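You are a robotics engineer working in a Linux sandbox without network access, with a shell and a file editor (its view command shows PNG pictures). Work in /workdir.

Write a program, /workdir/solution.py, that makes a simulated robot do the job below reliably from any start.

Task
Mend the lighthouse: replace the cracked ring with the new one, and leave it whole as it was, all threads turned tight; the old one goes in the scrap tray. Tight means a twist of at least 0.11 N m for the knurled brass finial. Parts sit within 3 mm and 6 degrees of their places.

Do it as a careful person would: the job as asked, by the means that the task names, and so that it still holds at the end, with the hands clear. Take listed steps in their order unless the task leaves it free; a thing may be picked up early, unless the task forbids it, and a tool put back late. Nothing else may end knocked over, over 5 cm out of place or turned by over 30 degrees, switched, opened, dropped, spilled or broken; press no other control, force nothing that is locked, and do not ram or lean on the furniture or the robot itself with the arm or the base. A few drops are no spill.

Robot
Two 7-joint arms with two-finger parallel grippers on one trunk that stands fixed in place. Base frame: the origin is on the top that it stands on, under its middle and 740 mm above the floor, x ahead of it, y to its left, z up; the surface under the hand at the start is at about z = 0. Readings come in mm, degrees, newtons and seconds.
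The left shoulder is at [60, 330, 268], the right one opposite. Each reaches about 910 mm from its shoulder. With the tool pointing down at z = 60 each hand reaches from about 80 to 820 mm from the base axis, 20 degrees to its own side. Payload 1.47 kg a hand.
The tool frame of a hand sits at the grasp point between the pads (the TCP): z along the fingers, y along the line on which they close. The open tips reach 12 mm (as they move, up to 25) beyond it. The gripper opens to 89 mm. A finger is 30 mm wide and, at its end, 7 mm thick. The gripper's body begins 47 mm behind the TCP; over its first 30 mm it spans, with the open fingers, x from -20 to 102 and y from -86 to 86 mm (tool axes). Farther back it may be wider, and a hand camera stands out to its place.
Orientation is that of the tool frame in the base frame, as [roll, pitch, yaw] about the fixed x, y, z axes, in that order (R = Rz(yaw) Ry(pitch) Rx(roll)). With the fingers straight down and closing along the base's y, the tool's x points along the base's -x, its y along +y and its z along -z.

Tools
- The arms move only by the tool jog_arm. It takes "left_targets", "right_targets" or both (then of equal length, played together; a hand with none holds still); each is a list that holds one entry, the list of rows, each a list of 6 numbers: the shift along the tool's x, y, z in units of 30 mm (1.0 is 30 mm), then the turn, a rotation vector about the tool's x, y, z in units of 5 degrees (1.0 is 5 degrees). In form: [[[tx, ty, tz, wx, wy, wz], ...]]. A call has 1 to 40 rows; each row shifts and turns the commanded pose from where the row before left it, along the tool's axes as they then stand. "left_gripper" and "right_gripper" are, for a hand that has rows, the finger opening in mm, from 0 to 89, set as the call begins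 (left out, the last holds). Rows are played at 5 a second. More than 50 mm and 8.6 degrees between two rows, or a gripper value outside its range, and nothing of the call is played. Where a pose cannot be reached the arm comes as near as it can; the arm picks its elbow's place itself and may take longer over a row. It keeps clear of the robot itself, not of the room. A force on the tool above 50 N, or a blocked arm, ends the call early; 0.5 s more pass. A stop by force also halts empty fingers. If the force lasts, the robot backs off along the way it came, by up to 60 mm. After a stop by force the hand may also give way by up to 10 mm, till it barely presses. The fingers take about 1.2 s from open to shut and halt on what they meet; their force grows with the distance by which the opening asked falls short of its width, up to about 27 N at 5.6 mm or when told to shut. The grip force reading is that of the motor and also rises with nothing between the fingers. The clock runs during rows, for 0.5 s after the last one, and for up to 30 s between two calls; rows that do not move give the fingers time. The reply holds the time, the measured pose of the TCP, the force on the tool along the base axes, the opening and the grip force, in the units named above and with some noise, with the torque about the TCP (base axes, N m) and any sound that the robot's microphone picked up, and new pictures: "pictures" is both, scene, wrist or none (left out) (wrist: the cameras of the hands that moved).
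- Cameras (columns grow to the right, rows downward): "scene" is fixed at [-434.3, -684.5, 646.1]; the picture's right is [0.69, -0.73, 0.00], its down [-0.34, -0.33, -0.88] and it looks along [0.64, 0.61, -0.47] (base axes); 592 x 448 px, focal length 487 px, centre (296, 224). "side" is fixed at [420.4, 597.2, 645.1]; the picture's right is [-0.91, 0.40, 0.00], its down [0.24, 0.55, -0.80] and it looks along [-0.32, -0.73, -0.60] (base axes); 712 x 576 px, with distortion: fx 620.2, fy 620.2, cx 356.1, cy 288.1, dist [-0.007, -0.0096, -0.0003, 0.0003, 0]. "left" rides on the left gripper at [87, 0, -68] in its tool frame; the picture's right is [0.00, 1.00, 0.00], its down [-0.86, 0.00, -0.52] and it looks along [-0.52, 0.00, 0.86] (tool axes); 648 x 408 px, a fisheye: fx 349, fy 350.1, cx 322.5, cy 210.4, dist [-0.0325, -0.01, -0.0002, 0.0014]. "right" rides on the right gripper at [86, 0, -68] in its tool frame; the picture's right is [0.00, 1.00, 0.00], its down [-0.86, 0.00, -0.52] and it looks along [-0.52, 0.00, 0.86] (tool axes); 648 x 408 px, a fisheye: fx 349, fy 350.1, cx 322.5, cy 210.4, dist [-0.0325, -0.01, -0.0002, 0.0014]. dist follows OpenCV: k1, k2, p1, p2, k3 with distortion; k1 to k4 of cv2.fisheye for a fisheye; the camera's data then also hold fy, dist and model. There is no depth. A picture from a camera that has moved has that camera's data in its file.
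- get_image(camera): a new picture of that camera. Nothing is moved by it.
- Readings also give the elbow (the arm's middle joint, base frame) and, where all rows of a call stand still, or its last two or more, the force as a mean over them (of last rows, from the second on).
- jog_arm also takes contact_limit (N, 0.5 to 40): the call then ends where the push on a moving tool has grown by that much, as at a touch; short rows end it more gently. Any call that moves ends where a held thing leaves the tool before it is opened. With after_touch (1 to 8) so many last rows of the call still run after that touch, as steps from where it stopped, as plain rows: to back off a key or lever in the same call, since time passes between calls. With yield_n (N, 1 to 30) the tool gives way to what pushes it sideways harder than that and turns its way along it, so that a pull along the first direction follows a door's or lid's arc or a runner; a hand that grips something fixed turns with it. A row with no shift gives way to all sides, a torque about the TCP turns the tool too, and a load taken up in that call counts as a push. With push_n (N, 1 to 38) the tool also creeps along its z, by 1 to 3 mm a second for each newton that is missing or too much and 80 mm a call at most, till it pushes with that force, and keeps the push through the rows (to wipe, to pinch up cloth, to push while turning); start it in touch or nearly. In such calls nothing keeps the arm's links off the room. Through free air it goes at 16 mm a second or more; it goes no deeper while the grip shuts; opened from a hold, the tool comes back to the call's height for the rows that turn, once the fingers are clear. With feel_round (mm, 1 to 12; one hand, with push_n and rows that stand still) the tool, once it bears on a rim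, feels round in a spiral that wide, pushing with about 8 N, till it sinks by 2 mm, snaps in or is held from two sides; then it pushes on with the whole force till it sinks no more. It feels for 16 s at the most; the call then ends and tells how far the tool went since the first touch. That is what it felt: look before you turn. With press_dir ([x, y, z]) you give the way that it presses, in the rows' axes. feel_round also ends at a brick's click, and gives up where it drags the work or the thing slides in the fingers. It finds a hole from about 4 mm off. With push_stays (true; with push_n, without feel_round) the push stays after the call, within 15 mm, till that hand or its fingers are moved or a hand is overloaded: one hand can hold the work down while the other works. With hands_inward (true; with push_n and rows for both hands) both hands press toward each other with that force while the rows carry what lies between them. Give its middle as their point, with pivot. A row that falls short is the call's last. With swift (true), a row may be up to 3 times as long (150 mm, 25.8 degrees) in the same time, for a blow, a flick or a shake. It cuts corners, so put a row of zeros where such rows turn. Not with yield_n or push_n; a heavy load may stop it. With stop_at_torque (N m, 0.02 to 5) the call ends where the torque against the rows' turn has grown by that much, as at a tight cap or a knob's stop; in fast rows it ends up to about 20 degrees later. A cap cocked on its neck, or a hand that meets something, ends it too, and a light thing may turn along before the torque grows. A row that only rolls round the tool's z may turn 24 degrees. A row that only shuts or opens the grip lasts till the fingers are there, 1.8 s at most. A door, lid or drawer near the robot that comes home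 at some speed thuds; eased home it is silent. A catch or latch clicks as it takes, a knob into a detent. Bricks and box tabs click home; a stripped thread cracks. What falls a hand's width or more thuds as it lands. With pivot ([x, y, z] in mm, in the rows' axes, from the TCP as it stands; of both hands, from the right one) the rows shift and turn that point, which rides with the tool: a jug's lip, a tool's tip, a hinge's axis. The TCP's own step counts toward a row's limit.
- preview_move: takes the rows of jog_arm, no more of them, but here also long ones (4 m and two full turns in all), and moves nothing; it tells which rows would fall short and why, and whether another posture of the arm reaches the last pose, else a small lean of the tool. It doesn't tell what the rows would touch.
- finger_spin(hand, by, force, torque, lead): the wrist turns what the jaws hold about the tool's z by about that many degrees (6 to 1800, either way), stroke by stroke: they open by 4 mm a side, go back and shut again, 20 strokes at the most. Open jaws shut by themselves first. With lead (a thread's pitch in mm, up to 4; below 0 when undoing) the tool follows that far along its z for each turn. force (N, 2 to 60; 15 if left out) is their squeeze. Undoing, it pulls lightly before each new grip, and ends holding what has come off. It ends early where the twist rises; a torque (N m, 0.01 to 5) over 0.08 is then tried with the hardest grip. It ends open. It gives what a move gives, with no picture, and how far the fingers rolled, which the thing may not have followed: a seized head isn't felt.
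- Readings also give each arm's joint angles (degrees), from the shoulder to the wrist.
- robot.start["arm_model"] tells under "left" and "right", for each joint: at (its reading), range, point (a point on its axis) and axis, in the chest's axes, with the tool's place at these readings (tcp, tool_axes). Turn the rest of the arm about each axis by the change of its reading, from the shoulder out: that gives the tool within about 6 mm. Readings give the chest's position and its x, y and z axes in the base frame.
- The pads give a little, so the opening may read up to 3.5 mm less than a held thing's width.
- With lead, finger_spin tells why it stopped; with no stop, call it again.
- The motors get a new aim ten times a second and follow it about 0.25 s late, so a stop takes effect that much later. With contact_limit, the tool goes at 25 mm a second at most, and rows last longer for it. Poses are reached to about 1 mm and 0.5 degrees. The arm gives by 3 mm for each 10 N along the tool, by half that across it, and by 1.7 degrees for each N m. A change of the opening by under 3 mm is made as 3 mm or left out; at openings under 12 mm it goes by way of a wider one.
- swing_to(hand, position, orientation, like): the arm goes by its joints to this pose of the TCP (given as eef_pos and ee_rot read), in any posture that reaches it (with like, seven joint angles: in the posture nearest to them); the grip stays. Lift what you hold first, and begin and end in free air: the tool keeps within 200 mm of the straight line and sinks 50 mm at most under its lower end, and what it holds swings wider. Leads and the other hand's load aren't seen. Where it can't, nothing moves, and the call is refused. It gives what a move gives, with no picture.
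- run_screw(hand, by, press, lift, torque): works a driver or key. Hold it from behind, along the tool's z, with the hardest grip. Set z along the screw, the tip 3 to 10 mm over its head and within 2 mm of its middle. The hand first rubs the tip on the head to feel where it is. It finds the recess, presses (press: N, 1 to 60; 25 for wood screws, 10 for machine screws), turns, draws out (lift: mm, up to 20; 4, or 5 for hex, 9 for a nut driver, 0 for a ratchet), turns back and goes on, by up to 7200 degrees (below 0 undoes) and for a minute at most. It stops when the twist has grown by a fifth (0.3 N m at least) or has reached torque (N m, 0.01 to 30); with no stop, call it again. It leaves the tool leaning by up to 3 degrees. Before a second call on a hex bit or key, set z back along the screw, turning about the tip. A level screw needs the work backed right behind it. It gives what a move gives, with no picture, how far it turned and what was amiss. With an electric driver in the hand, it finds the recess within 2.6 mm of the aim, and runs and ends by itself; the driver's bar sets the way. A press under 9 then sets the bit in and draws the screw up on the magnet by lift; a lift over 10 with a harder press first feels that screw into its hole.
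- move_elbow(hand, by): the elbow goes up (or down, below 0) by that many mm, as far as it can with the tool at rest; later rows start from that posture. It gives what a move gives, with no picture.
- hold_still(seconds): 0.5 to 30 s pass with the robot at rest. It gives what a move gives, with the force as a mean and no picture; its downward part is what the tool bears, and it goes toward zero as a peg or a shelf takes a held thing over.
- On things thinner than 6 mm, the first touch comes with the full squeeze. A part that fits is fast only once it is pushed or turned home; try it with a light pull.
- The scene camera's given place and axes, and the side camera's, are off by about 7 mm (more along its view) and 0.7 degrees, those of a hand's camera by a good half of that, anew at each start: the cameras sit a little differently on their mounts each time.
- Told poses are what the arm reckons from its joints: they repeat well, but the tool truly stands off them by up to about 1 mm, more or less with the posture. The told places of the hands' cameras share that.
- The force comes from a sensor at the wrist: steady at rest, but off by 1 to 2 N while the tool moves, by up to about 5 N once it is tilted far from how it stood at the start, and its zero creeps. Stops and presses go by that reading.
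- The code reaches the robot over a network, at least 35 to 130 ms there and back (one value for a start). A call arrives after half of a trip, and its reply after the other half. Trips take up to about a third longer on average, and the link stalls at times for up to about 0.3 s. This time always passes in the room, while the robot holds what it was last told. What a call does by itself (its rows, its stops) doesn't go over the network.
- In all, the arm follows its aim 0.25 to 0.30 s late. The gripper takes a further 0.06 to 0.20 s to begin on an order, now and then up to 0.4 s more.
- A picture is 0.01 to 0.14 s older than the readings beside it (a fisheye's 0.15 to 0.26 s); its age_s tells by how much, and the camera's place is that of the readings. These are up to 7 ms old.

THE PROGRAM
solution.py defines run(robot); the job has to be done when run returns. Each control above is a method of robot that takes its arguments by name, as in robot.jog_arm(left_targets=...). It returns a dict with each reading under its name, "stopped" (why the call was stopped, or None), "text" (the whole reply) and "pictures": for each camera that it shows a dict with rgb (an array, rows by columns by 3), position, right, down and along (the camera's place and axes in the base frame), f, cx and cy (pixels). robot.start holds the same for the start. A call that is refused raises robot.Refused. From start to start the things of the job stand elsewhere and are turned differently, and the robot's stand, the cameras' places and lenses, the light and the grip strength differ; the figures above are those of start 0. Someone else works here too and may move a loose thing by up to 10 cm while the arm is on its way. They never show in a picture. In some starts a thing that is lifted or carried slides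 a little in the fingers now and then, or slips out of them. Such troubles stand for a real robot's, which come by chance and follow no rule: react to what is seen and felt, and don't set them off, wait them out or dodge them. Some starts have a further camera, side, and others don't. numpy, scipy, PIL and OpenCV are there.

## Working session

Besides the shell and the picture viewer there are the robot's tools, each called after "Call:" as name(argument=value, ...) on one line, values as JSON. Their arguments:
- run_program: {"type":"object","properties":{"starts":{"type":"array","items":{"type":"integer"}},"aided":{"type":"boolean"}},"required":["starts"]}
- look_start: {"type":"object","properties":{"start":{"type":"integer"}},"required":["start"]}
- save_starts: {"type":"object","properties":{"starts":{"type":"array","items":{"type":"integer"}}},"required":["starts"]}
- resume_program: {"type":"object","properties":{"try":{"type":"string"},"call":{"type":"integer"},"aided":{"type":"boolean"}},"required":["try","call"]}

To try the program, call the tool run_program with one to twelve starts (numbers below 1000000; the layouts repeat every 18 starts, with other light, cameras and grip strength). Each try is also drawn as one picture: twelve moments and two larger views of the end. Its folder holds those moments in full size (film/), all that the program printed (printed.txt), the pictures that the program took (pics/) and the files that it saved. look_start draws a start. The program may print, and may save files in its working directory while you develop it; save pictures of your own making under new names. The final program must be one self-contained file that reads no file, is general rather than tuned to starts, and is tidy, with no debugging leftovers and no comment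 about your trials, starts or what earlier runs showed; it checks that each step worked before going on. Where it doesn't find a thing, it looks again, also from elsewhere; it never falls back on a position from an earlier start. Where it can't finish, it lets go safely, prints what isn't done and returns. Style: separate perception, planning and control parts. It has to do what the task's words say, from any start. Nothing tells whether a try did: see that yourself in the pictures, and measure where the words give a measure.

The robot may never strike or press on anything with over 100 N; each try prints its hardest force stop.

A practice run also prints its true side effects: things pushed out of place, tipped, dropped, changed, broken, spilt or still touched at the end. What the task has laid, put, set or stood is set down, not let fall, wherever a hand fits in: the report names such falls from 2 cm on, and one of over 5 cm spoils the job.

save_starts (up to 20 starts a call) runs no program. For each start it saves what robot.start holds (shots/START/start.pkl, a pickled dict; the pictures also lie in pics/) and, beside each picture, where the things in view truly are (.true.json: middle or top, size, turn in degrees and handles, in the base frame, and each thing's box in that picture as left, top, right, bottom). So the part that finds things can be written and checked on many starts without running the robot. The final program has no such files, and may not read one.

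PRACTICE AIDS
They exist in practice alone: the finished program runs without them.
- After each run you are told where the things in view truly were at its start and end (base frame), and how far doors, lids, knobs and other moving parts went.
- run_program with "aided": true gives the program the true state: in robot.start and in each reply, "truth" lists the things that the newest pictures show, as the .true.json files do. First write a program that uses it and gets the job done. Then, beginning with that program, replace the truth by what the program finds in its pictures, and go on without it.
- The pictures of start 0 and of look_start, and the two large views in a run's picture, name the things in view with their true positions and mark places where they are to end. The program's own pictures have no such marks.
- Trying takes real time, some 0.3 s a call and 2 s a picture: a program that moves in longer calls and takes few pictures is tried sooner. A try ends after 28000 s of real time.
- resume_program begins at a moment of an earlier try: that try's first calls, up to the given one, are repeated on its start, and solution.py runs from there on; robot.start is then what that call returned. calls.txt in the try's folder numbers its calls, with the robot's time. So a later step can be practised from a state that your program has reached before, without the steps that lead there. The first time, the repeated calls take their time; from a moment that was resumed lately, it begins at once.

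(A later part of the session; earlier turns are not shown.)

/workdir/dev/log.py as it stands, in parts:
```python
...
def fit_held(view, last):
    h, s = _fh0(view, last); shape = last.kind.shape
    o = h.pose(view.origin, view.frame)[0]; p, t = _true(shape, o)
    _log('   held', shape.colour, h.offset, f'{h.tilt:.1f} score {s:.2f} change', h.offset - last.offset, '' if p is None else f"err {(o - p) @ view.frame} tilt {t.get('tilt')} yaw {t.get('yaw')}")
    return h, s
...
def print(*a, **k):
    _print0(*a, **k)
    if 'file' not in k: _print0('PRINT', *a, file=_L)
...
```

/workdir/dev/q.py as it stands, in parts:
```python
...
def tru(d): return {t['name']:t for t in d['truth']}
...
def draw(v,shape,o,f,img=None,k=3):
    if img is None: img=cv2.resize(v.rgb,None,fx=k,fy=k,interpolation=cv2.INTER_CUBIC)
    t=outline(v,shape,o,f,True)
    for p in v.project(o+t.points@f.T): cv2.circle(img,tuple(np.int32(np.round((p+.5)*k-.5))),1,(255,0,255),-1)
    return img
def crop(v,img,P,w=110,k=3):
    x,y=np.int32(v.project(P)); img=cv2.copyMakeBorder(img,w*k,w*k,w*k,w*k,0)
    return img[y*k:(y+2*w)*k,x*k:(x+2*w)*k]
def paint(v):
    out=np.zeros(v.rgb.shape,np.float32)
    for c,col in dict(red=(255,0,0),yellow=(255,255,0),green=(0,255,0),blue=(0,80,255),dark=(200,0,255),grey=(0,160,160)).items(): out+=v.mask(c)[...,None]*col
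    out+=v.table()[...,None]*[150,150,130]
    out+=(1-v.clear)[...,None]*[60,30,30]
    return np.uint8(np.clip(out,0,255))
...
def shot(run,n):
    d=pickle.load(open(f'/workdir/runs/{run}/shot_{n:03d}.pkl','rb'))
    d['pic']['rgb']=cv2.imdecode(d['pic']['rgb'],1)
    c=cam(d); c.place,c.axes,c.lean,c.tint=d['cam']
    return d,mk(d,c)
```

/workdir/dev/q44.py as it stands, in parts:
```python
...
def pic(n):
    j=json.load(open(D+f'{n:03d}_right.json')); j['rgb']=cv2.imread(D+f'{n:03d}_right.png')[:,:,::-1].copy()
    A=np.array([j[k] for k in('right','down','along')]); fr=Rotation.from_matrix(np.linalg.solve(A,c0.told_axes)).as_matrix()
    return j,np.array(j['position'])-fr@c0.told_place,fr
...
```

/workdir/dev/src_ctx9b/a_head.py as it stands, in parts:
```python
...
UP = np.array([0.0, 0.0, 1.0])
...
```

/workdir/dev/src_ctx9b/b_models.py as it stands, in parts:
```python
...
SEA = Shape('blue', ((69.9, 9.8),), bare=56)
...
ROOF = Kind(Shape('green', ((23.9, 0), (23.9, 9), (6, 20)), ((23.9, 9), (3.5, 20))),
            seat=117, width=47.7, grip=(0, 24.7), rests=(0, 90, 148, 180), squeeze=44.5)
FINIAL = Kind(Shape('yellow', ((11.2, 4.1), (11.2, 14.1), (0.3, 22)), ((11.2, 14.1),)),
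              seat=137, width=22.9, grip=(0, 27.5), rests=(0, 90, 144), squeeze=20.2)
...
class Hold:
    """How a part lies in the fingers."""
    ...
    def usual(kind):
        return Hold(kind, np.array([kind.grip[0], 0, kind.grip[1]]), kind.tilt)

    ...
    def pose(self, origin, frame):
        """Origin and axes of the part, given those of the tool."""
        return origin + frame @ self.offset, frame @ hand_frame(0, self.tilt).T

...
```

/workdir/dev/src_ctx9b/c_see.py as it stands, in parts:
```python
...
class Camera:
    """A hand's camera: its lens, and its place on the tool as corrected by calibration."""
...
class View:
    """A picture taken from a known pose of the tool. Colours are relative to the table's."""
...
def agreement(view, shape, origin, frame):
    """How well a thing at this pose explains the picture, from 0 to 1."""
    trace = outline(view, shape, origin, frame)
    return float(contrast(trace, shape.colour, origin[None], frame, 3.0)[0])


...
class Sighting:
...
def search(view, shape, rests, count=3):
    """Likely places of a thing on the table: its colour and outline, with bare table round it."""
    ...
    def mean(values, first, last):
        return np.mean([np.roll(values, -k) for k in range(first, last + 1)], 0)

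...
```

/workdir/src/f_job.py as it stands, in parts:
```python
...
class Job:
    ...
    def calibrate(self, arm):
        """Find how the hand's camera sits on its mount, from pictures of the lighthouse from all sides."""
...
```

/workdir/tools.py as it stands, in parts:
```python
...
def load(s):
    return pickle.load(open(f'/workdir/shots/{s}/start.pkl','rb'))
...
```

```bash
cd /workdir && cat src/d_plan.py
```

```text
# ======================================================================================
# Planning
# ======================================================================================

LOW_WAY, HIGH_WAY, REST_HEIGHT = 225.0, 345.0, 400.0    # heights of the TCP on its way
TALLEST = 290.0                                         # unknown things are taken to be this tall
FREE_ROUND = 540.0                                      # farther from the robot they may be walls
MOST_ROLL = 145.0                                       # of the wrist, either way
MOST_REACH = 730.0                                      # from the shoulder to the wrist


@dataclass(eq=False)
class Thing:
    """What is known of a thing: where is 'rod', 'table', 'tray', 'hand' or 'lost'."""
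    name: str
    shape: Shape
    where: str = 'lost'
    place: np.ndarray = None  # middle of its underside, as last known
    kind: Kind = None         # of a part of the lighthouse
    yaw: float = 0.0          # of the tray, or that toward which a fallen part leans
    lean: float = 0.0
    twist: float = 0.0        # how far a part is turned from the way it belongs
    shaken: bool = False      # it may have tipped over since it was last seen
    relays: int = 0           # how often it has been set down only to be taken anew

    def block(self):
        radius, height = self.shape.radius - min(self.shape.flats), self.shape.height
        if self.lean % 180:
            return Block(self.place, np.hypot(radius, height / 2), 2 * radius)
        return Block(self.place, radius, height, self.shape.flats, self.yaw)


def new_part(name, kind, where):
    return Thing(name, kind.shape, where, kind=kind)


class Scene:
    """The things of the job and the table round them."""

    def __init__(self):
        self.rock, self.tray = Thing('lighthouse', SEA), Thing('scrap tray', TRAY)
        self.old, self.new = new_part('cracked ring', RING, 'rod'), new_part('new ring', RING, 'lost')
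        self.upper = [new_part(name, kind, 'rod') for name, kind in
                      (('gallery', GALLERY), ('lantern', LANTERN), ('roof', ROOF), ('finial', FINIAL))]
        self.finial = self.upper[-1]
        self.parts = [self.old, self.new] + self.upper
        self.table = TableMap()
        self.shunned = []     # spots that turned out to be taken

    def seat(self, part):
        return at(self.rock.place, part.kind.seat)

    def place_of(self, part):
        return self.seat(part) if part.where == 'rod' else part.place

    def stack(self):
        return [part for part in self.parts if part.where == 'rod']

    def blocks(self, without=()):
        blocks = ROBOT_BLOCKS + self.shunned
        if self.rock.place is not None and self.rock not in without:
            top = max([RING.seat] + [p.kind.seat + p.shape.height for p in self.stack()])
            blocks = blocks + [Block(self.rock.place, radius, height)
                               for radius, height in (*ROCK_STEPS, (33, top), (14, ROD_TOP))]
        return blocks + [thing.block() for thing in [self.tray] + self.parts
                         if thing.where in ('table', 'tray') and thing not in without]

    def neighbours(self, part):
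        """The loose parts that stand close enough to keep the fingers from this one, nearest first."""
        loose = [other for other in self.parts if other is not part and other.where in ('table', 'tray')]
        return sorted((other for other in loose if gap(other.place, self.place_of(part)) < 100),
                      key=lambda other: gap(other.place, self.place_of(part)))

    def in_tray(self, place):
        return self.tray.where == 'table' and self.tray.block().level_distance(place) < -8

    def room(self):
        """A plan of the distance to what has not been seen as table or as a known thing."""
        return self.table.room([(b.place, b.radius + np.hypot(*b.flats) + 35) for b in self.blocks()])


def hidden(eye, place, blocks=ROBOT_BLOCKS):
    """Whether one of these blocks stands at a place, or between it and a camera."""
    line = np.linspace(eye, place + 15 * UP, 24)
    return min(block.distance(line).min() for block in blocks) < 8


def farthest(z):
    """How far from its shoulder a wrist reaches at this height."""
    return np.sqrt(MOST_REACH ** 2 - (z - 170) ** 2)


def raised(shoulder, stance, z, reach):
    """The stance lifted to a height and drawn in, so that the wrist stays within reach."""
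    stance = stance.at_height(max(z, stance.point[2]))
    beyond = gap(stance.wrist, shoulder) - min(reach, farthest(stance.wrist[2]))
    return stance.shifted(-max(beyond, 0) * heading(azimuth(stance.wrist - shoulder)))


def trespass(free):
    """The cost of having this little room to an unknown area, which may be the space under a leaning thing."""
    return np.interp(free, (-60, -20, 10), (14, 2, 0))


def parallax(place, eye, other_eye):
    """The angle between two lines of sight to a place."""
    return np.degrees(np.arccos(min(unit(eye - place) @ unit(other_eye - place), 1.0)))


def way(shoulder, stances, step, turn):
    """Stances at short intervals along a way through these, swinging round the shoulder."""
    ends = np.array([[azimuth(s.point - shoulder), gap(s.point, shoulder), s.point[2], s.az, s.tilt]
                     for s in stances])
    steps = []
    for first, last in zip(ends, ends[1:]):
        change = last - first
        length = np.linalg.norm([np.radians(change[0]) * max(first[1], last[1]), *change[1:3]])
        count = int(np.ceil(max(length / step, np.hypot(*change[3:]) / turn)))
        steps += [Stance(shoulder + radius * heading(bearing) + z * UP, az, tilt)
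                  for bearing, radius, z, az, tilt in np.linspace(first, last, count + 1)[1:]]
    return steps or list(stances[-1:])


class Chain:
    """The links of an arm. It follows its tool by the least motion of the joints, so its elbow can be foreseen."""

    def __init__(self, model, chest):
        self.zero, self.limits = np.array(model['at']), np.transpose(model['range'])
        self.points, self.axes = chest + model['point'], unit(np.array(model['axis']))
        self.tcp, self.tool = chest + model['tcp'], np.transpose(model['tool_axes'])

    def pose(self, joints):
        """A point on each joint's axis, those axes, and the origin and axes of the tool."""
        own_turns = Rotation.from_rotvec(self.axes * (joints - self.zero)[:, None], degrees=True).as_matrix()
        turn, shift, points, axes = np.eye(3), np.zeros(3), [], []
        for own, point, axis in zip(own_turns, self.points, self.axes):
            points.append(turn @ point + shift)
            axes.append(turn @ axis)
            turn = turn @ own
            shift = points[-1] - turn @ point
        return np.array(points), np.array(axes), turn @ self.tcp + shift, turn @ self.tool

    def follow(self, joints, stances):
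        """For each stance in turn: the joints, points from the elbow to the wrist, and how far the tool stays off."""
        track = []
        points, axes, origin, frame = self.pose(joints)
        for stance in stances:
            for _ in range(2):
                rates = np.vstack([np.cross(axes, origin - points).T / 1000, axes.T])
                due = np.r_[(stance.point - origin) / 1000, Rotation.from_matrix(stance.frame @ frame.T).as_rotvec()]
                step = rates.T @ np.linalg.solve(rates @ rates.T + 1e-5 * np.eye(6), due)
                joints = np.clip(joints + np.degrees(step), *self.limits)
                points, axes, origin, frame = self.pose(joints)
            track.append((joints, np.linspace(points[3], points[5], 8), np.linalg.norm(stance.point - origin)))
        return [np.array(column) for column in zip(*track)]


@dataclass(frozen=True, eq=False)
class Visit:
    """How a hand goes in to a place: from ready, in free air, to goal, where it may roll by sweep."""
    arm: object
    place: np.ndarray
    ready: Stance
    goal: Stance
    hold: Hold = None
    sweep: float = 0.0
    cost: float = 0.0

    @property
    def eye(self):
        """Where the camera is while the hand stands ready."""
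        return self.ready.point + self.ready.frame @ self.arm.camera.place

    def stances(self):
        rolled = [replace(self.goal, az=self.goal.az + self.sweep * share) for share in (0.5, 1)]
        return [self.ready, self.goal] + (rolled if self.sweep else [])


def make_visit(arm, place, where, hold, az, sweep=0.0):
    """Onto the rod the hand goes straight down, onto the table along its fingers."""
    goal = hold.stance(place, az)
    back = (ROD_TOP + 24 - place[2]) * UP if where == 'rod' else -105 * goal.frame[:, 2]
    return Visit(arm, place, goal.shifted(back), goal, hold, sweep)


class Planner:
    """Chooses the arm, the way round of its hand and the spots where parts are parked."""

    def __init__(self, scene, arms, can_do):
        """can_do tells whether an arm reaches all through a visit."""
        self.scene, self.arms, self.can_do = scene, arms, can_do
        self.failed = []      # visits that went wrong, to be done in another way if there is one

    def blocks(self, arm, without=()):
        """What this arm keeps clear of: the scene, and the other hand at rest."""
        rests = [self.resting(other) for other in self.arms if other is not arm]
        return self.scene.blocks(without) + [Block(s.point + 20 * heading(s.az) - 25 * UP, 100, 300) for s in rests]

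    # ---- costs

    @staticmethod
    def stretch(arm, wrists):
        """How awkward these places of its wrist are for the arm."""
        reach, across = (np.linalg.norm((wrists - arm.shoulder * [1, side, 1])[..., :2], axis=-1) for side in (1, -1))
        cost = ((reach - 400) / 250) ** 2 + 2 * ramp(reach, 260, 160) \
            + 1.5 * ramp(across, 300, 235) + 18 * ramp(across, 235, 195)
        return np.where(reach > farthest(wrists[..., 2]), np.inf, cost)

    def strain(self, arm, stance):
        roll = abs(stance.az - arm.bearing(stance.point))
        return np.inf if roll > MOST_ROLL else 0.6 * (roll / 90) ** 2 + self.stretch(arm, stance.wrist)

    @staticmethod
    def crowding(stance, cloud, blocks, room):
        """How near the hand comes to known things, and how much of it hangs low or far out over unknown ones."""
        points = stance.point + cloud @ stance.frame.T
        clearance = min(block.distance(points).min() for block in blocks)
        exposed = (points[:, 2] < TALLEST) | (np.linalg.norm(points[:, :2], axis=1) > FREE_ROUND)
        free = np.where(exposed, read_plan(room, points), np.inf)
        return np.inf if clearance < 0 else \
            5 * ramp(clearance, 35, 0) ** 2 + 12 * ramp(free, 40, 0).mean() + trespass(free.min())

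    def posture_cost(self, visit, room):
        """The cost of joints near their ends, of a forearm low over unknown things and of a stray elbow.

        No camera watches the room behind and beside the robot, and a wall may be close.
        """
        arm = visit.arm
        route = self.route(arm, visit.ready)
        coming = way(arm.shoulder, [arm.stance] + route, 50, 12)
        joints, forearms, misses = arm.chain.follow(arm.joints, coming + way(arm.shoulder, visit.stances(), 50, 12))
        sag = 50 * ramp(abs(visit.goal.tilt), 30, 55)      # of the wrist's motor, while the hand leans far over
        low = forearms[forearms[..., 2] - sag < TALLEST]
        elbows = np.vstack([arm.elbow, forearms[:, 0]])
        outside = np.maximum((elbows - arm.shoulder) * [-1, np.sign(arm.shoulder[1]), 0], 0)
        stray = np.interp(np.linalg.norm(outside, axis=1), (130, 200, 260, 300), (0, 5, 6, 20))
        to_go = np.minimum(joints - arm.chain.limits[0], arm.chain.limits[1] - joints)[len(coming) // 2:].min()
        jerk = abs(np.diff(joints, axis=0)).max()
        return stray[len(coming):].max() + stray.max() - stray[0] \
            + trespass(read_plan(room, low).min(initial=99) - 25 - sag / 2) \
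            + 4 * ramp(to_go, 10, 0) + 2 * ramp(jerk, 25, 60) + 8 * ramp(misses.max(), 3, 12)

    def failures(self, visit):
        return sum(f.arm is visit.arm and gap(f.place, visit.place) < 25 and abs(f.goal.az - visit.goal.az) < 25
                   for f in self.failed)

    def priced(self, visits, opening, without, extra=lambda visit: 0.0):
        """The visits that seem possible, cheapest first."""
        cloud, room = hand_points(opening), self.scene.room()
        blocks = {arm: self.blocks(arm, without) for arm in self.arms}
        priced = []
        for visit in visits:
            arm = visit.arm
            cost = max(self.strain(arm, s) for s in visit.stances()) + 5 * self.failures(visit) ** 2 + extra(visit)
            if cost < np.inf:
                cost += max(self.crowding(s, cloud, blocks[arm], room) for s in visit.stances()) \
                    + 8 * hidden(visit.eye, visit.place)
            if cost < np.inf:
                priced.append(replace(visit, cost=cost))
        return sorted(priced, key=lambda visit: visit.cost)

    @staticmethod
    def azimuths(arm, place, step=10):
        return arm.bearing(place) + np.arange(-140, 141, step)

    @staticmethod
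    def changing_to(arm):
        return (0 if arm.camera.calibrated else 1.5) + (0.5 if arm.origin[2] > REST_HEIGHT - 20 else 0)

    def choose(self, options, most=np.inf):
        """The cheapest option that can be done, or None; an option is a list of visits and an extra cost."""
        postures, verdicts, room = {}, {}, self.scene.room()
        queue = sorted((extra + sum(v.cost for v in visits), k, False) for k, (visits, extra) in enumerate(options))
        while queue and queue[0][0] < most and len(verdicts) < 150:
            cost, k, appraised = heapq.heappop(queue)
            visits = options[k][0]
            if not all(verdicts.get(visit, True) for visit in visits):
                continue
            if not appraised:
                postures.update({visit: self.posture_cost(visit, room) for visit in visits if visit not in postures})
                heapq.heappush(queue, (cost + sum(postures[visit] for visit in visits), k, True))
            elif all(verdicts.get(visit) or verdicts.setdefault(visit, self.can_do(visit)) for visit in visits):
                return options[k]
        return None

    def best(self, visits, most=np.inf):
        option = self.choose([([visit], self.changing_to(visit.arm)) for visit in visits], most)
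        return option and option[0][0]

    # ---- visits to choose from

    def sweeps(self, arm, place, hold, sense):
        """Visits to the top of the rod in which the hand rolls as far as it may."""
        visits = [make_visit(arm, place, 'rod', hold, az, sense * sweep)
                  for sweep in (180, 130, 80) for az in self.azimuths(arm, place, 20) + sense * 10]
        return self.priced(visits, 40, [self.scene.rock], lambda visit: (180 - abs(visit.sweep)) / 30)

    def picks(self, arm, part, hold):
        place = self.scene.place_of(part)
        if part is self.scene.finial and part.where == 'rod':
            return self.sweeps(arm, place, hold, +1)
        visits = [make_visit(arm, place, part.where, hold, az) for az in self.azimuths(arm, place)]
        below = {'rod': self.scene.rock, 'tray': self.scene.tray}.get(part.where)
        return self.priced(visits, part.kind.width + part.kind.spare, [part, below])

    def puts(self, arm, part, where, hold):
        """Visits that put a part on the rod or in the tray, whichever way round it comes to lie."""
        scene = self.scene
        if where == 'rod' and not hold.clears_rod():
            return []
        if part is scene.finial:
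            return self.sweeps(arm, scene.seat(part), hold, -1)
        place = scene.seat(part) if where == 'rod' else at(scene.tray.place, TRAY_FLOOR)
        visits = [make_visit(arm, place, where, hold, az) for az in self.azimuths(arm, place)]
        return self.priced(visits, part.kind.width + 12, [part, scene.rock if where == 'rod' else scene.tray])

    def fitting(self, puts, part, where, twist):
        """Those of the puts that leave the part the right way round; twist is its own less the hand's azimuth."""
        if where != 'rod' or part is self.scene.finial:
            return puts
        return [put for put in puts if abs(wrap(put.goal.az + twist, part.kind.period)) <= 5]

    def parking_spots(self, part, users):
        """Spots of bare table near the lighthouse that suit these arms, with their costs."""
        scene = self.scene
        spots = np.round(scene.rock.place) + square(400, 20.0)
        room = read_plan(scene.room(), spots)
        apart = np.min([block.level_distance(spots) for block in scene.blocks([part])], 0)
        cost = np.linalg.norm(spots - scene.rock.place, axis=1) / 90 + 3 * ramp(apart, 115, 55) \
            + 3 * ramp(room, 150, 60) + 3 * ramp(spots[:, 0], 190, 90)
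        for user in users:
            cost += 1.5 * self.stretch(user, spots + 330 * UP) \
                + 3 * ramp(np.linalg.norm(spots - user.shoulder, axis=1), 320, 240)
        cost[(room < 55) | (apart < 55) | (read_plan(band_mean(scene.table.bare, 0, 45), spots) < 0.97)] = np.inf
        chosen = []
        while len(chosen) < 10 and cost.min() < np.inf:
            spot = spots[np.argmin(cost)]
            chosen.append((spot, cost.min()))
            cost[np.linalg.norm(spots - spot, axis=1) < 35] = np.inf
        return chosen

    # ---- choices

    def pick(self, part, where):
        """How to take a part that is to go there, or None; and whether it has to be set down and taken anew."""
        if part.lean:
            return self.righting(part), True
        usual = Hold.usual(part.kind)
        picks = {arm: self.picks(arm, part, usual) for arm in self.arms}
        any_picks = sum(picks.values(), [])
        if part.where != 'rod':
            any_picks += [pick for arm in self.arms for tilt in part.kind.shallow
                          for pick in self.picks(arm, part, Hold.shallow(part.kind, tilt))]
        options = [([pick], self.changing_to(pick.arm) + 60) for pick in any_picks]
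        direct = []
        for arm in self.arms if where != 'table' else ():
            puts = self.puts(arm, part, where, usual)
            direct += [([pick, put], self.changing_to(arm)) for pick in picks[arm]
                       for put in self.fitting(puts, part, where, part.twist - pick.goal.az)]
            options += [([pick, put], self.changing_to(pick.arm) + 4 + 12 * part.relays)
                        for pick in any_picks for put in puts[:4]]
        option = self.choose(direct + options)
        return option and option[0][0], where != 'table' and not any(option is other for other in direct)

    def righting(self, part):
        """How to take a fallen part by its sides, so that tilting the hand brings it toward upright."""
        holds = [Hold.sideways(part.kind, sense * part.lean, tilt)
                 for sense in (1, -1) for tilt in np.arange(TILTS[1], TILTS[0], -10)]
        visits = []
        for hold in filter(lambda hold: hold and hold.righted()[1] < 35, holds):
            for arm in self.arms:
                bearing = arm.bearing(part.place)
                along = bearing + wrap(part.yaw + 180 * (hold.lean < 0) - bearing)
                visits += [make_visit(arm, part.place, part.where, hold, az)
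                           for az in ([along] if part.lean % 180 else self.azimuths(arm, part.place, 20))]
        opening = part.kind.width + part.kind.spare
        return self.best(self.priced(visits, opening, [part], lambda visit: visit.hold.righted()[1] / 5))

    def put(self, arm, part, where):
        """How to put the held part on the rod or in the tray, or None."""
        twist = part.twist - arm.taken_at
        puts = self.fitting(self.puts(arm, part, where, arm.hold), part, where, twist)
        if where == 'rod' and part is not self.scene.finial:
            puts = [replace(make_visit(arm, put.place, where, arm.hold,
                                       put.goal.az - wrap(put.goal.az + twist, part.kind.period)), cost=put.cost)
                    for put in puts]
        return self.best([put for put in puts if self.failures(put) < 2], 22 + 15 * part.relays)

    def park(self, arm, part, for_both=False):
        """How to stand the held part on the table, where this arm or both can take it again."""
        visits = [replace(make_visit(arm, spot, 'table', arm.hold, az), cost=cost)
                  for spot, cost in self.parking_spots(part, self.arms if for_both else [arm])
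                  for az in self.azimuths(arm, spot, 20)]
        visit = self.best(self.priced(visits, part.kind.width + 16, [part], lambda visit: visit.cost))
        if visit is None:
            raise Trouble(f'there is no spot to set the {part.name} down')
        return visit

    def sweep(self, arms, sense):
        """How one of these arms rolls its hand round the finial's place."""
        place, hold = self.scene.seat(self.scene.finial), Hold.usual(FINIAL)
        visit = self.best([visit for arm in arms for visit in self.sweeps(arm, place, hold, sense)])
        if visit is None:
            raise Trouble('no hand can turn above the lighthouse')
        return visit

    def lookout(self, arms, place, z, asides=(0, 60, 120, 180), eyes=()):
        """A stance from which the camera looks down at a place, from another side than these earlier eyes."""
        stances = [(arm, Stance(at(place, z) + aside * heading(az), az))
                   for arm in arms for az in self.azimuths(arm, place, 20) for aside in asides]
        visits = [Visit(arm, place, stance, stance) for arm, stance in stances]
        visits = [visit for visit in visits if all(parallax(place, visit.eye, eye) > 16 for eye in eyes)]
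        return self.best(self.priced(visits, 89, (), lambda visit: gap(visit.goal.point, place) / 80))

    def resting(self, arm):
        """High up, ahead of the shoulder or as far outward as leaves room round the lighthouse."""
        for bearing in np.sign(arm.shoulder[1]) * np.array([5.0, 20.0, 35.0]):
            point = arm.shoulder + 340 * heading(bearing) + REST_HEIGHT * UP
            if self.scene.rock.place is None or gap(point, self.scene.rock.place) > 245:
                break
        return Stance(point, bearing)

    # ---- routes

    def routes(self, arm, goal):
        """Ways to the goal: first those that keep clear of everything, from low to high, then the least tight."""
        start = arm.stance
        cloud = hand_points(arm.opening)
        if arm.part:
            origin, frame = arm.hold.pose(np.zeros(3), np.eye(3))
            cloud = np.vstack([cloud, origin + arm.part.shape.body()[::6] @ frame.T])
        blocks, room = self.blocks(arm), self.scene.room()

        def swept(stances):
            return np.vstack([s.point + cloud @ s.frame.T for s in way(arm.shoulder, stances, 25, 15)])

        def clearances(points):
            return np.array([block.distance(points).min() for block in blocks])

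        wanted = np.minimum(clearances(np.vstack([swept([start]), swept([goal])])) - 3, 15)
        tight = []
        for level in (min(start.point[2], goal.point[2], LOW_WAY), 200, LOW_WAY, TALLEST - 45, HIGH_WAY):
            for reach in (np.inf, 420):
                ends = [raised(arm.shoulder, end, level, reach) for end in (start, goal)]
                across = swept(ends)
                lack = 16 - read_plan(room, across[across[:, 2] < TALLEST]).min(initial=99)
                if lack <= 0 or level == HIGH_WAY:
                    lack = max(wanted - clearances(swept([start] + ends + [goal])))
                    if lack <= 0:
                        yield ends + [goal]
                    else:
                        tight.append((lack, ends + [goal]))
        yield from (stances for _, stances in sorted(tight, key=lambda entry: entry[0]))

    def route(self, arm, goal):
        return next(self.routes(arm, goal))
```

```bash
cd /workdir && cat dev/q44.py && cat dev/q.py && cat dev/log.py && ls runs | tail -30
```

```text
exec(open('/workdir/dev/q.py').read())
import json
D='/workdir/runs/038_start188/pics/'
s0=load(8); c0=Camera(s0['pictures']['right'],np.array(s0['right_eef_pos']),Rotation.from_euler('xyz',s0['right_ee_rot'],degrees=True).as_matrix())
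def pic(n):
    j=json.load(open(D+f'{n:03d}_right.json')); j['rgb']=cv2.imread(D+f'{n:03d}_right.png')[:,:,::-1].copy()
    A=np.array([j[k] for k in('right','down','along')]); fr=Rotation.from_matrix(np.linalg.solve(A,c0.told_axes)).as_matrix()
    return j,np.array(j['position'])-fr@c0.told_place,fr
ns=sorted(int(f[-13:-10]) for f in glob.glob(D+'*_right.png'))
for n in ns[:14]: print(n,pic(n)[1])
import sys,time; sys.path.insert(0,'/workdir')
import glob
for f in sorted(glob.glob('/workdir/src/[a-c]_*.py')): exec(open(f).read())
from tools import shots, truth, sheet, load
np.set_printoptions(suppress=True,precision=2,linewidth=200)
def cam(d): return Camera(d['pic'],*d['pose'])
def mk(d,c=None): return View(d['pic']['rgb'],c or cam(d),*d['pose'],d['opening'])
def tru(d): return {t['name']:t for t in d['truth']}
NAMES={'new ring':RING,'cracked ring':RING,'railed gallery':GALLERY,'lighthouse lantern':LANTERN,'lighthouse roof':ROOF,'knurled brass finial':FINIAL}
def draw(v,shape,o,f,img=None,k=3):
    if img is None: img=cv2.resize(v.rgb,None,fx=k,fy=k,interpolation=cv2.INTER_CUBIC)
    t=outline(v,shape,o,f,True)
    for p in v.project(o+t.points@f.T): cv2.circle(img,tuple(np.int32(np.round((p+.5)*k-.5))),1,(255,0,255),-1)
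    return img
def crop(v,img,P,w=110,k=3):
    x,y=np.int32(v.project(P)); img=cv2.copyMakeBorder(img,w*k,w*k,w*k,w*k,0)
    return img[y*k:(y+2*w)*k,x*k:(x+2*w)*k]
def paint(v):
    out=np.zeros(v.rgb.shape,np.float32)
    for c,col in dict(red=(255,0,0),yellow=(255,255,0),green=(0,255,0),blue=(0,80,255),dark=(200,0,255),grey=(0,160,160)).items(): out+=v.mask(c)[...,None]*col
    out+=v.table()[...,None]*[150,150,130]
    out+=(1-v.clear)[...,None]*[60,30,30]
    return np.uint8(np.clip(out,0,255))
import pickle
def shot(run,n):
    d=pickle.load(open(f'/workdir/runs/{run}/shot_{n:03d}.pkl','rb'))
    d['pic']['rgb']=cv2.imdecode(d['pic']['rgb'],1)
    c=cam(d); c.place,c.axes,c.lean,c.tint=d['cam']
    return d,mk(d,c)


# ---------------- dev logging ----------------
import pickle, sys, time, traceback
_L = open('log.txt', 'w', buffering=1); _S = {'n': 0, 'truth': {}, 'job': None}
np.set_printoptions(suppress=True, precision=1, linewidth=200)
_TN = {'red': ('new ring', 'cracked ring'), 'dark': ('railed gallery',), 'green': ('lighthouse roof',), 'blue': ('lighthouse rock',), 'grey': ('mayak scrap',)}
def _log(*a): print(*a, file=_L)
def _who(k=2): return '<'.join(f.name for f in traceback.extract_stack()[::-1][k:k + 4] if not f.name.startswith('_') and f.name not in ('attempt', 'do', 'run'))
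def _true(shape, near):
    names = _TN.get(shape.colour) or (('lighthouse lantern',) if shape.framed else ('knurled brass finial',))
    out = []
    for n in names:
        t = _S['truth'].get(n)
        if t:
            p = np.array(t.get('centre', t.get('top')), float)
            p[2] = 0 if shape.colour in ('blue', 'grey') else p[2] - shape.height / 2
            out.append((np.linalg.norm(p - near), p, t))
    return min(out, key=lambda o: o[0])[1:] if out else (None, None)
class _Robot:
    def __init__(s, r): s._r = r; s.start = r.start; s.Refused = r.Refused; s.n = 0
    def __getattr__(s, name):
        f = getattr(s._r, name)
        def call(**k):
            r = f(**k); s.n += 1
            if name == 'get_image':
                _S['truth'] = {t['name']: t for t in r.get('truth') or []}; _S['pic'] = r['pictures'][k['camera']]
            elif name == 'preview_move':
                if 'fall short' in r['text']: _log(s.n, '  preview no:', r['text'].replace('\n', ' ')[:150])
            elif name != 'hold_still' or 'look' not in _who():
                h = 'left' if 'left_targets' in k else 'right' if 'right_targets' in k else k.get('hand', _S.get('h')); _S['h'] = h
                extra = [l for l in r['text'].split('\n') if not l.startswith(('left', 'right', 'chest', 't:', 'truth'))]
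                _log(s.n, r['t'], h[0], _who(), r[h + '_eef_pos'], r[h + '_ee_rot'], 'F', r[h + '_contact_force'], 'T', r[h + '_ft_torque'][2], 'op', r[h + '_opening'], r[h + '_finger_force'], 'J', np.int32(r[h + '_joint angles']).tolist(), 'E', np.int32(np.array(r[h + '_elbow'])[:2] - SHOULDERS[h][:2]).tolist(), (r['stopped'] or '')[:70], *[e[:110] for e in extra if 'sound' in e or 'thud' in e or 'hear' in e or 'micro' in e])
            return r
        return call
_look0 = Arm.look
def _look(self):
    v = _look0(self); c = self.camera
    pic = dict(_S['pic']); pic['rgb'] = cv2.imencode('.png', v.rgb)[1]
    pickle.dump(dict(pic=pic, pose=(v.origin, v.told_frame), opening=self.opening, truth=list(_S['truth'].values()), tag=_who(), side=self.side, cam=(c.place, c.axes, c.lean, c.tint), part=self.part and self.part.name, hold=self.part and (self.hold.offset, self.hold.tilt)), open(f"shot_{_S['n']:03d}.pkl", 'wb'))
    _log('PIC', _S['n'], _who()); _S['n'] += 1
    return v
Arm.look = _look
_fu0, _fh0, _wy0 = fit_resting, fit_held, window_yaw
def fit_resting(view, shape, near, *a, **k):
    s = _fu0(view, shape, near, *a, **k)
    if 'calibrate' not in _who() and ('search' not in _who() or s.score > 0.5):
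        p, t = _true(shape, s.place)
        _log('   fit', shape.colour, s.place, f'{s.score:.2f} moved {gap(s.place, near):.1f}' + (f' lean {s.lean} to {s.yaw:.0f}' if s.lean else ''), '' if p is None else f"err {s.place - p} tilt {t.get('tilt')} yaw {t.get('yaw')}")
    return s
def fit_held(view, last):
    h, s = _fh0(view, last); shape = last.kind.shape
    o = h.pose(view.origin, view.frame)[0]; p, t = _true(shape, o)
    _log('   held', shape.colour, h.offset, f'{h.tilt:.1f} score {s:.2f} change', h.offset - last.offset, '' if p is None else f"err {(o - p) @ view.frame} tilt {t.get('tilt')} yaw {t.get('yaw')}")
    return h, s
def window_yaw(votes):
    y = _wy0(votes); _log('   windows', y, votes.max().round(3), votes[abs(wrap(np.arange(90) - np.argmax(votes), 90)) > 15].max().round(3)); return y
_fr0 = fit_on_rod
def fit_on_rod(view, shape, foot, lowest):
    s = _fr0(view, shape, foot, lowest); p, t = _true(shape, s.place)
    _log('   onrod', shape.colour, s.place, f'{s.score:.2f}', '' if p is None else f"err {s.place - p} tilt {t.get('tilt')} yaw {t.get('yaw')}")
    return s
_ch0 = Planner.choose
def _choose(self, options, most=np.inf):
    t = time.process_time(); o = _ch0(self, options, most)
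    _log('   plan', _who(), len(options), f'{time.process_time() - t:.1f}s', o and [f'{v.arm.side[0]} {v.place[:2].round()} roll {v.goal.az - v.arm.bearing(v.place):.0f} tilt {v.goal.tilt:.0f} sw {v.sweep} c {v.cost:.1f}+{self.posture_cost(v, self.scene.room()):.1f}' for v in o[0]], o and o[1])
    return o
Planner.choose = _choose
RESUME = None
_steps0 = Job.steps
class _P(pickle.Pickler):
    def persistent_id(s, o):
        if isinstance(o, _Robot): return 'robot'
        if isinstance(o, type) and globals().get(o.__name__) is o: return o.__name__
        if isinstance(o, (Kind, Shape)): return next((n for n in ('RING', 'GALLERY', 'LANTERN', 'ROOF', 'FINIAL', 'SEA', 'TRAY') if globals()[n] is o), None) or next(n + '.shape' for n in ('RING', 'GALLERY', 'LANTERN', 'ROOF', 'FINIAL') if globals()[n].shape is o)
        if isinstance(o, dict) and 'text' in o: return 'reply'
def _steps(self):
    first = 0
    if RESUME:
        u = pickle.Unpickler(open(f'/workdir/runs/{RESUME[0]}/state_{RESUME[1]:02d}.pkl', 'rb'))
        u.persistent_load = lambda k, r=self.arms[0].robot: r if k == "robot" else r.start if k == 'reply' else eval(k)
        self.__dict__.update(u.load()); self.planner = Planner(self.scene, self.arms, self.can_do); first = RESUME[1]
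    for k, step in list(enumerate(_steps0(self)))[first:]:
        _log('STEP', k, step[0].__name__, *[getattr(a, 'name', a) for a in step[1:]], 'after call', self.arms[0].robot.n)
        _P(open(f'state_{k:02d}.pkl', 'wb')).dump({a: b for a, b in self.__dict__.items() if a not in ('planner', 'robot')})
        yield step
Job.steps = _steps
_run0, _print0 = run, print
def print(*a, **k):
    _print0(*a, **k)
    if 'file' not in k: _print0('PRINT', *a, file=_L)
def run(robot):
    t = time.time(); r = _Robot(robot)
    if RESUME: r.start = dict(robot.hold_still(seconds=0.5), pictures={h: robot.get_image(camera=h)['pictures'][h] for h in SHOULDERS})
    try: _run0(r)
    finally: print('calls', r.n, 'pics', _S['n'], 'real', round(time.time() - t))
035_start163
036_start164
036_start165
036_start166
036_start167
036_start168
036_start169
036_start170
036_start171
036_start172
036_start173
036_start174
036_start175
037_start147
037_start166
037_start169
037_start176
038_start177
038_start178
038_start179
038_start180
038_start181
038_start182
038_start183
038_start184
038_start185
038_start186
038_start187
038_start188
039_start188
```

```bash
cd /workdir && cat > dev/q45.py <<'E'
exec(open('/workdir/dev/q44.py').read().split('ns=sorted')[0])
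def V(n,c,op=89):
    j,o,f=pic(n); return View(j['rgb'],c,o,f,op)
j,o,f=pic(49); c=Camera(j,o,f)
print(open('/workdir/runs/038_start188/printed.txt').read())
ns=sorted(int(f[-13:-10]) for f in glob.glob(D+'*_right.png'))
print(ns)
E
python3 dev/q45.py; sed -n 440,475p runs/038_start188/calls.txt | cut -c1-220; ls runs/038_start188 runs/039_start188
```

```text
Trying again: the fingers missed the finial.
Trying again: no hand can get at the finial.
Trying again: no hand can get at the finial.
Trying again: no hand can get at the finial.
Trying again: no hand can get at the finial.
Trying again: no hand can get at the finial.
Trying again: no hand can get at the finial.
Trying again: no hand can get at the finial.
Giving up: a step failed too often.
Not done: the finial is not on the lighthouse; the finial has not been tightened.

[0, 10, 49, 53, 56, 60, 64, 68, 129, 137, 143, 154, 162, 166, 177, 185, 189, 200, 208, 212, 221, 232, 241, 299, 303, 310, 318, 324, 329, 333, 341, 355, 360, 363, 369, 384, 390, 393, 401, 414, 419, 423, 429, 443, 448, 452, 459, 462, 475, 484, 525, 539, 545]
440 759.1 s jog_arm
441 760.5 s move_elbow
442 761.5 s hold_still
443 761.6 s get_image
444 762.1 s preview_move
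445 763.9 s jog_arm
446 765.0 s hold_still
447 765.0 s get_image
448 765.9 s preview_move
449 767.2 s jog_arm
450 768.2 s hold_still
451 768.3 s get_image
452 769.4 s preview_move
453 771.1 s jog_arm
454 772.0 s move_elbow
455 773.0 s hold_still
456 773.1 s get_image
457 773.9 s preview_move
458 775.4 s jog_arm
459 776.4 s hold_still
460 776.5 s get_image
461 777.7 s preview_move
462 780.3 s jog_arm
463 781.4 s hold_still
464 781.5 s get_image
465 782.9 s preview_move
466 784.9 s jog_arm
467 786.0 s hold_still
468 786.1 s get_image
469 786.9 s preview_move
470 789.6 s jog_arm
471 790.5 s move_elbow
472 790.6 s preview_move
473 792.5 s jog_arm
474 793.6 s hold_still
475 793.6 s get_image
runs/038_start188:
calls.txt
film
film.png
pics
printed.txt
solution.py

runs/039_start188:
calls.txt
film
film.png
pics
printed.txt
solution.py
```

```bash
cd /workdir && cat > dev/q45.py <<'E'
exec(open('/workdir/dev/q44.py').read().split('ns=sorted')[0])
def V(n,c,op=89):
    j,o,f=pic(n); return View(j['rgb'],c,o,f,op)
j,o,f=pic(49); c=Camera(j,o,f)
V(0,c) ; V(10,c)
vs=[V(n,c) for n in (49,53,56,60,64)]
print([v.origin for v in vs])
s=search(vs[0],SEA,[0])[0]; print(s)
rock=calibrate(vs,s.place,[ROOF,FINIAL]); print(rock, c.place-c.told_place)
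ims=[]
for n in (448,452):
    v=V(n,c,39); print(n,v.origin)
    s=search(v,FINIAL.shape,[0]); print(s)
h=Hold.usual(FINIAL)
for n in (459,462):
    v=V(n,c,22.5)
    h2,sc=fit_held(v,h); print(n,v.origin,h2.offset,h2.tilt,sc,'usual',agreement(v,FINIAL.shape,*h.pose(v.origin,v.frame)))
    k=6
    P=h.pose(v.origin,v.frame)[0]+10*UP
    ims+= [crop(v,draw(v,FINIAL.shape,*hh.pose(v.origin,v.frame),k=k),P,45,k) for hh in (Hold.usual(FINIAL),h2)]
    ims.append(crop(v,cv2.resize(paint(v),None,fx=k,fy=k),P,45,k))
    h=h2
cv2.imwrite('v/q45.png',np.vstack([np.hstack(ims[:3]),np.hstack(ims[3:])])[:,:,::-1])
E
python3 dev/q45.py
```

```text
[array([238.55, 145.97, 306.59]), array([338.52, 161.94, 200.4 ]), array([240.42, 146.2 , 199.82]), array([238.44, 146.13, 199.96]), array([239.12, 146.5 , 199.96])]
Sighting(place=array([247.92, 154.63,   0.  ]), score=np.float64(0.6251925826072693), yaw=np.float64(3.765387092073832e-08), lean=0)
[241.12 149.71   0.  ] [-6.81 -2.76 13.25]
448 [299.03 -30.8  132.28]
[Sighting(place=array([299.79, -30.67,   0.  ]), score=np.float64(0.9398314952850342), yaw=np.float64(-4.1680141722044496e-07), lean=0), Sighting(place=array([ 465.81, -495.32,    0.  ]), score=np.float64(0.19348260366597003), yaw=np.float64(2.189684488678177e-07), lean=0), Sighting(place=array([ 423.71, -494.78,    0.  ]), score=np.float64(0.05779319256544113), yaw=np.float64(1.809593524693877e-07), lean=0)]
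452 [300.2  -28.85  27.07]
[Sighting(place=array([299.52, -30.87,   0.  ]), score=np.float64(0.840324342250824), yaw=np.float64(-1.8260934608613817e-06), lean=0)]
459 [241.07 149.36 197.56] [ 2.19  0.16 29.93] 14.130532322589284 0.7576369643211365 usual 0.43432044982910156
462 [234.7  151.39 204.7 ] [ 0.59  0.73 28.3 ] 1.8611050402908766 0.6535866260528564 usual 0.7655165195465088
```

View /workdir/v/q45.png

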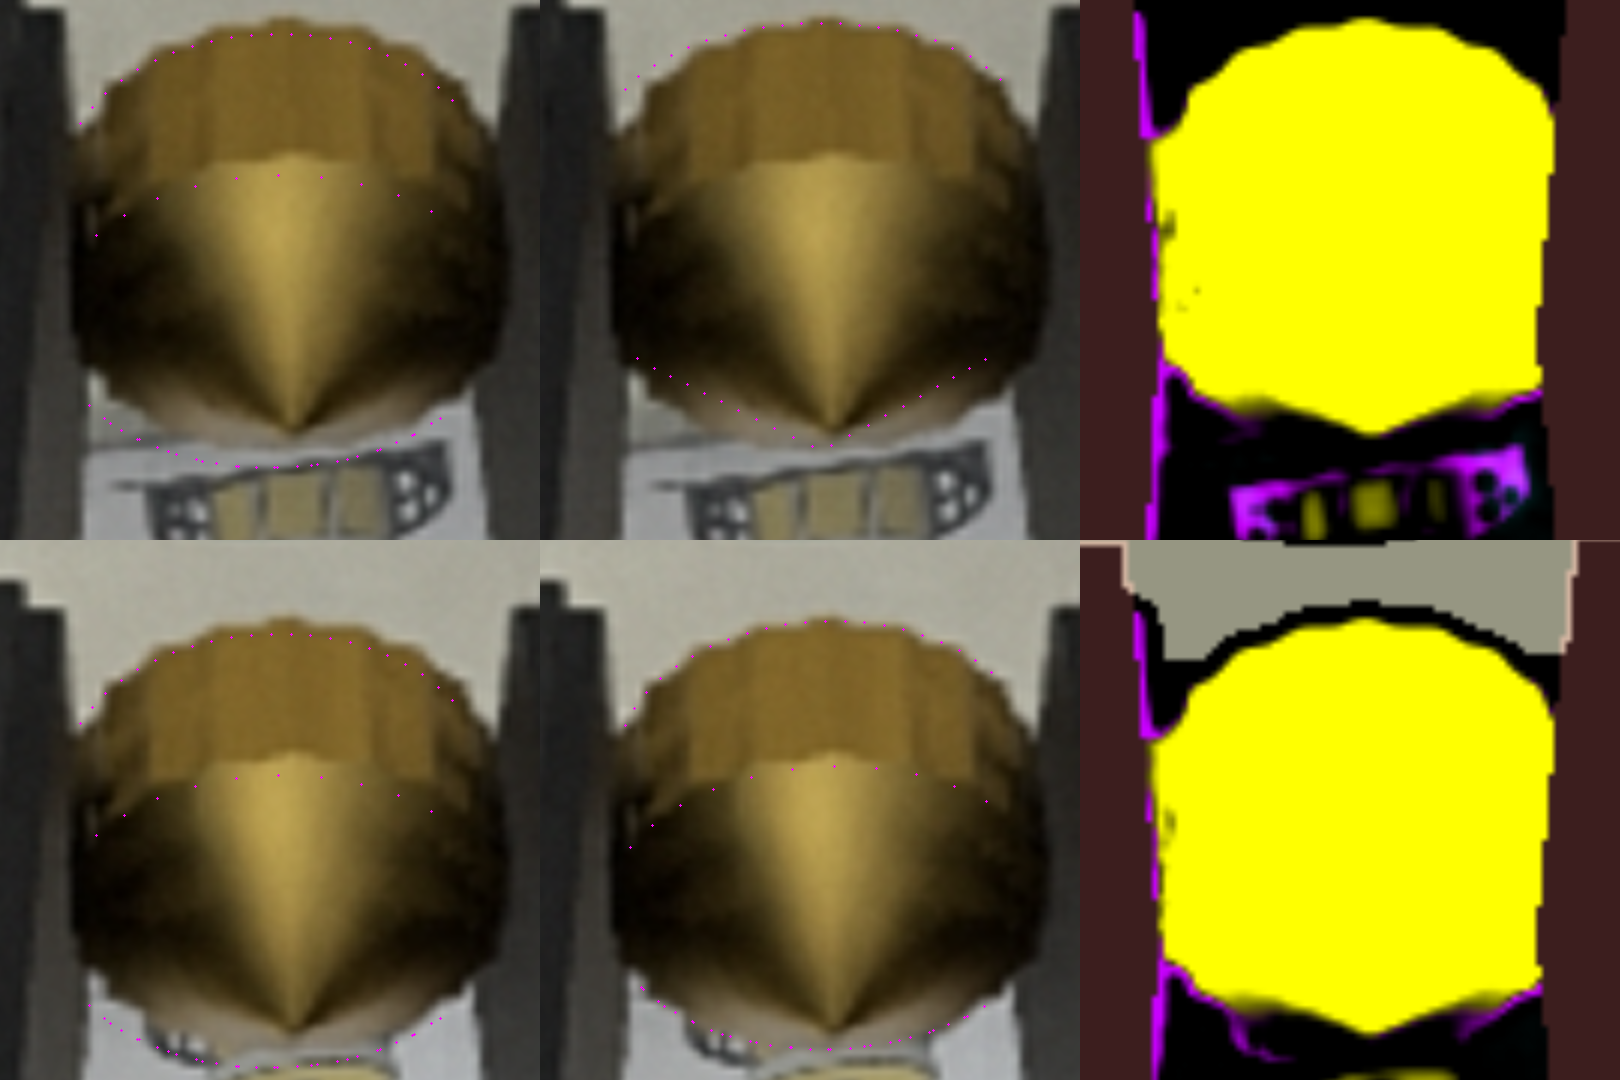

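```bash
cd /workdir && cat > dev/q46.py <<'E'
exec(open('/workdir/dev/q.py').read())
import os,re
rows=[]
for run in sorted(os.listdir('runs')):
    if int(run[:3])<22: continue
    for f in sorted(glob.glob(f'runs/{run}/shot_*.pkl')):
        d=pickle.load(open(f,'rb'))
        if d.get('part')=='finial' and 'cam' in d:
            t=tru(d).get('knurled brass finial')
            if t: rows.append((run,int(f[-7:-4]),d['tag'],t))
print(len(rows)); print(rows[0]); pickle.dump(rows,open('dev/heldfin.pkl','wb'))
tl=np.array([r[3].get('tilt',0) or 0 for r in rows]); print(np.percentile(tl,[10,50,75,90,95,99]))
for r in rows:
    if (r[3].get('tilt') or 0)>3: print(r[0],r[1],r[2],r[3].get('tilt'))
E
python3 dev/q46.py
```

```text
196
('023_start0', 9, 'look<set_down<bring', {'name': 'knurled brass finial', 'centre': [239.0, 12.0, 116.0], 'size': [23.0, 23.0, 22.0], 'yaw': -5.0, 'tilt': 0, 'foot_top_z': [105.0, 127.0]})
[ 0.   0.   1.   1.  15.  89.1]
023_start13 44 look<aim<thread_on<bring 9
033_start146 57 look<set_down<deliver 91
033_start146 70 look<set_down<deliver 15
033_start150 66 look<set_down<deliver 89
033_start150 74 look<set_down<deliver 15
034_start148 67 look<set_down<deliver 89
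034_start148 75 look<set_down<deliver 15
034_start151 82 look<set_down<deliver 88
034_start151 90 look<set_down<deliver 15
035_start148 72 look<set_down<deliver 88
035_start148 80 look<set_down<deliver 165
035_start148 88 look<set_down<deliver 88
035_start148 96 look<set_down<deliver 15
035_start160 68 look<set_down<deliver 88
035_start160 76 look<set_down<deliver 17
035_start162 78 look<set_down<deliver 14
```

```bash
cd /workdir && cat > dev/q47.py <<'E'
exec(open('/workdir/dev/q.py').read())
rows=pickle.load(open('dev/heldfin.pkl','rb'))
out=[]
for run,n,tag,t in rows:
    d,v=shot(run,n)
    if (t.get('tilt') or 0)>12: continue
    last=Hold(FINIAL,np.array(d['hold'][0]),d['hold'][1])
    h,s=fit_held(v,last); o=h.pose(v.origin,v.frame)[0]
    p=np.array(t['centre'])-11*UP
    e=(o-p)@v.frame; e0=(last.pose(v.origin,v.frame)[0]-p)@v.frame
    out.append((run,n,tag,e,e0,h.tilt,last.tilt,t.get('tilt'),s))
E=np.array([o[3] for o in out]); E0=np.array([o[4] for o in out])
print(len(out),'fit',E.mean(0),E.std(0),abs(E).max(0)); print('last',E0.mean(0),E0.std(0),abs(E0).max(0))
print('tilt',np.percentile([o[5] for o in out],[0,5,25,50,75,95,100]))
for o in out:
    if abs(o[3]).max()>1.6 or abs(o[4]).max()>1.8 or abs(o[5])>3.5 or o[7]>2: print(o[0],o[1],o[2][:16],'err',o[3],'last err',o[4],f'tilt {o[5]:.1f} last {o[6]:.1f} true {o[7]} s {o[8]:.2f}')
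E
python3 dev/q47.py
```

```text
181 fit [-0.15  0.07 -0.06] [0.76 0.58 0.44] [3.37 2.41 1.63]
last [-0.19  0.01 -0.15] [0.76 0.46 0.69] [3.95 2.16 3.5 ]
tilt [-1.24 -0.13  0.29  0.69  1.15  2.55  9.44]
023_start13 9 look<set_down<br err [ 1.18 -0.32 -1.28] last err [-0.04 -0.19 -2.5 ] tilt 1.6 last 0.0 true 0 s 0.74
023_start13 43 look<aim<thread_ err [ 1.03 -0.01  1.51] last err [-0.07 -0.13  0.4 ] tilt 9.4 last 0.0 true 0 s 0.89
023_start13 44 look<aim<thread_ err [-1.87 -0.15 -0.19] last err [-0.77  0.13  0.85] tilt 0.7 last 9.4 true 9 s 0.65
027_start120 8 look<set_down<br err [ 0.98 -0.08 -0.7 ] last err [-0.6  -0.11 -2.3 ] tilt 3.5 last 0.0 true 0 s 0.76
029_start110 9 look<set_down<br err [-1.27  1.87 -0.32] last err [-1.28  0.31 -0.33] tilt 1.3 last 0.0 true 0 s 0.75
029_start110 43 look<aim<thread_ err [-1.94  1.09  0.56] last err [-2.09 -0.46  0.42] tilt 2.5 last 0.0 true 0 s 0.80
029_start110 44 look<aim<thread_ err [-2.01  1.78  0.03] last err [-1.94  1.79  0.09] tilt 1.3 last 2.5 true 2 s 0.78
029_start116 11 look<set_down<br err [-1.17  1.82 -0.19] last err [-1.72  0.41 -0.72] tilt 0.0 last 0.0 true 0 s 0.78
029_start120 9 look<set_down<br err [-1.33 -0.25 -1.05] last err [ 0.76 -0.11  0.9 ] tilt 5.4 last 0.0 true 0 s 0.75
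029_start120 52 look<aim<thread_ err [-3.15 -0.51 -0.41] last err [-3.95 -0.29 -1.2 ] tilt 2.4 last 0.0 true 0 s 0.75
029_start120 53 look<aim<thread_ err [-3.37  0.   -0.5 ] last err [-3.34  0.01 -0.51] tilt 2.3 last 2.4 true 2 s 0.76
029_start128 9 look<set_down<br err [-0.18  2.34 -0.61] last err [-0.15  0.58 -0.6 ] tilt 0.6 last 0.0 true 0 s 0.70
029_start128 47 look<aim<thread_ err [-2.17  2.41 -0.03] last err [-2.22  0.68 -0.09] tilt 0.8 last 0.0 true 0 s 0.73
029_start128 48 look<aim<thread_ err [-1.69  2.18 -0.23] last err [-1.67  2.16 -0.21] tilt 0.8 last 0.8 true 1 s 0.74
030_start136 8 look<set_down<br err [ 1.66 -0.23 -0.73] last err [-0.11 -0.23 -2.5 ] tilt 3.4 last 0.0 true 1 s 0.69
030_start140 9 look<set_down<br err [-0.66 -0.22 -0.21] last err [-0.95 -0.25 -2.3 ] tilt 1.4 last 0.0 true 1 s 0.73
034_start151 9 look<set_down<de err [ 1.68 -0.39 -1.63] last err [ 0.5  -0.41 -2.9 ] tilt 3.0 last 0.0 true 1 s 0.75
035_start151 9 look<set_down<de err [ 1.19 -0.54 -0.88] last err [-0.14 -0.57 -2.3 ] tilt 3.3 last 0.0 true 0 s 0.75
036_start164 10 look<set_down<de err [ 1.4   0.66 -1.52] last err [-0.42  0.55 -3.5 ] tilt 4.1 last 0.0 true 1 s 0.71
036_start164 44 look<aim<enter<< err [ 0.14 -0.49 -0.52] last err [-1.29 -0.52 -2.1 ] tilt 2.8 last 0.0 true 1 s 0.78
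```

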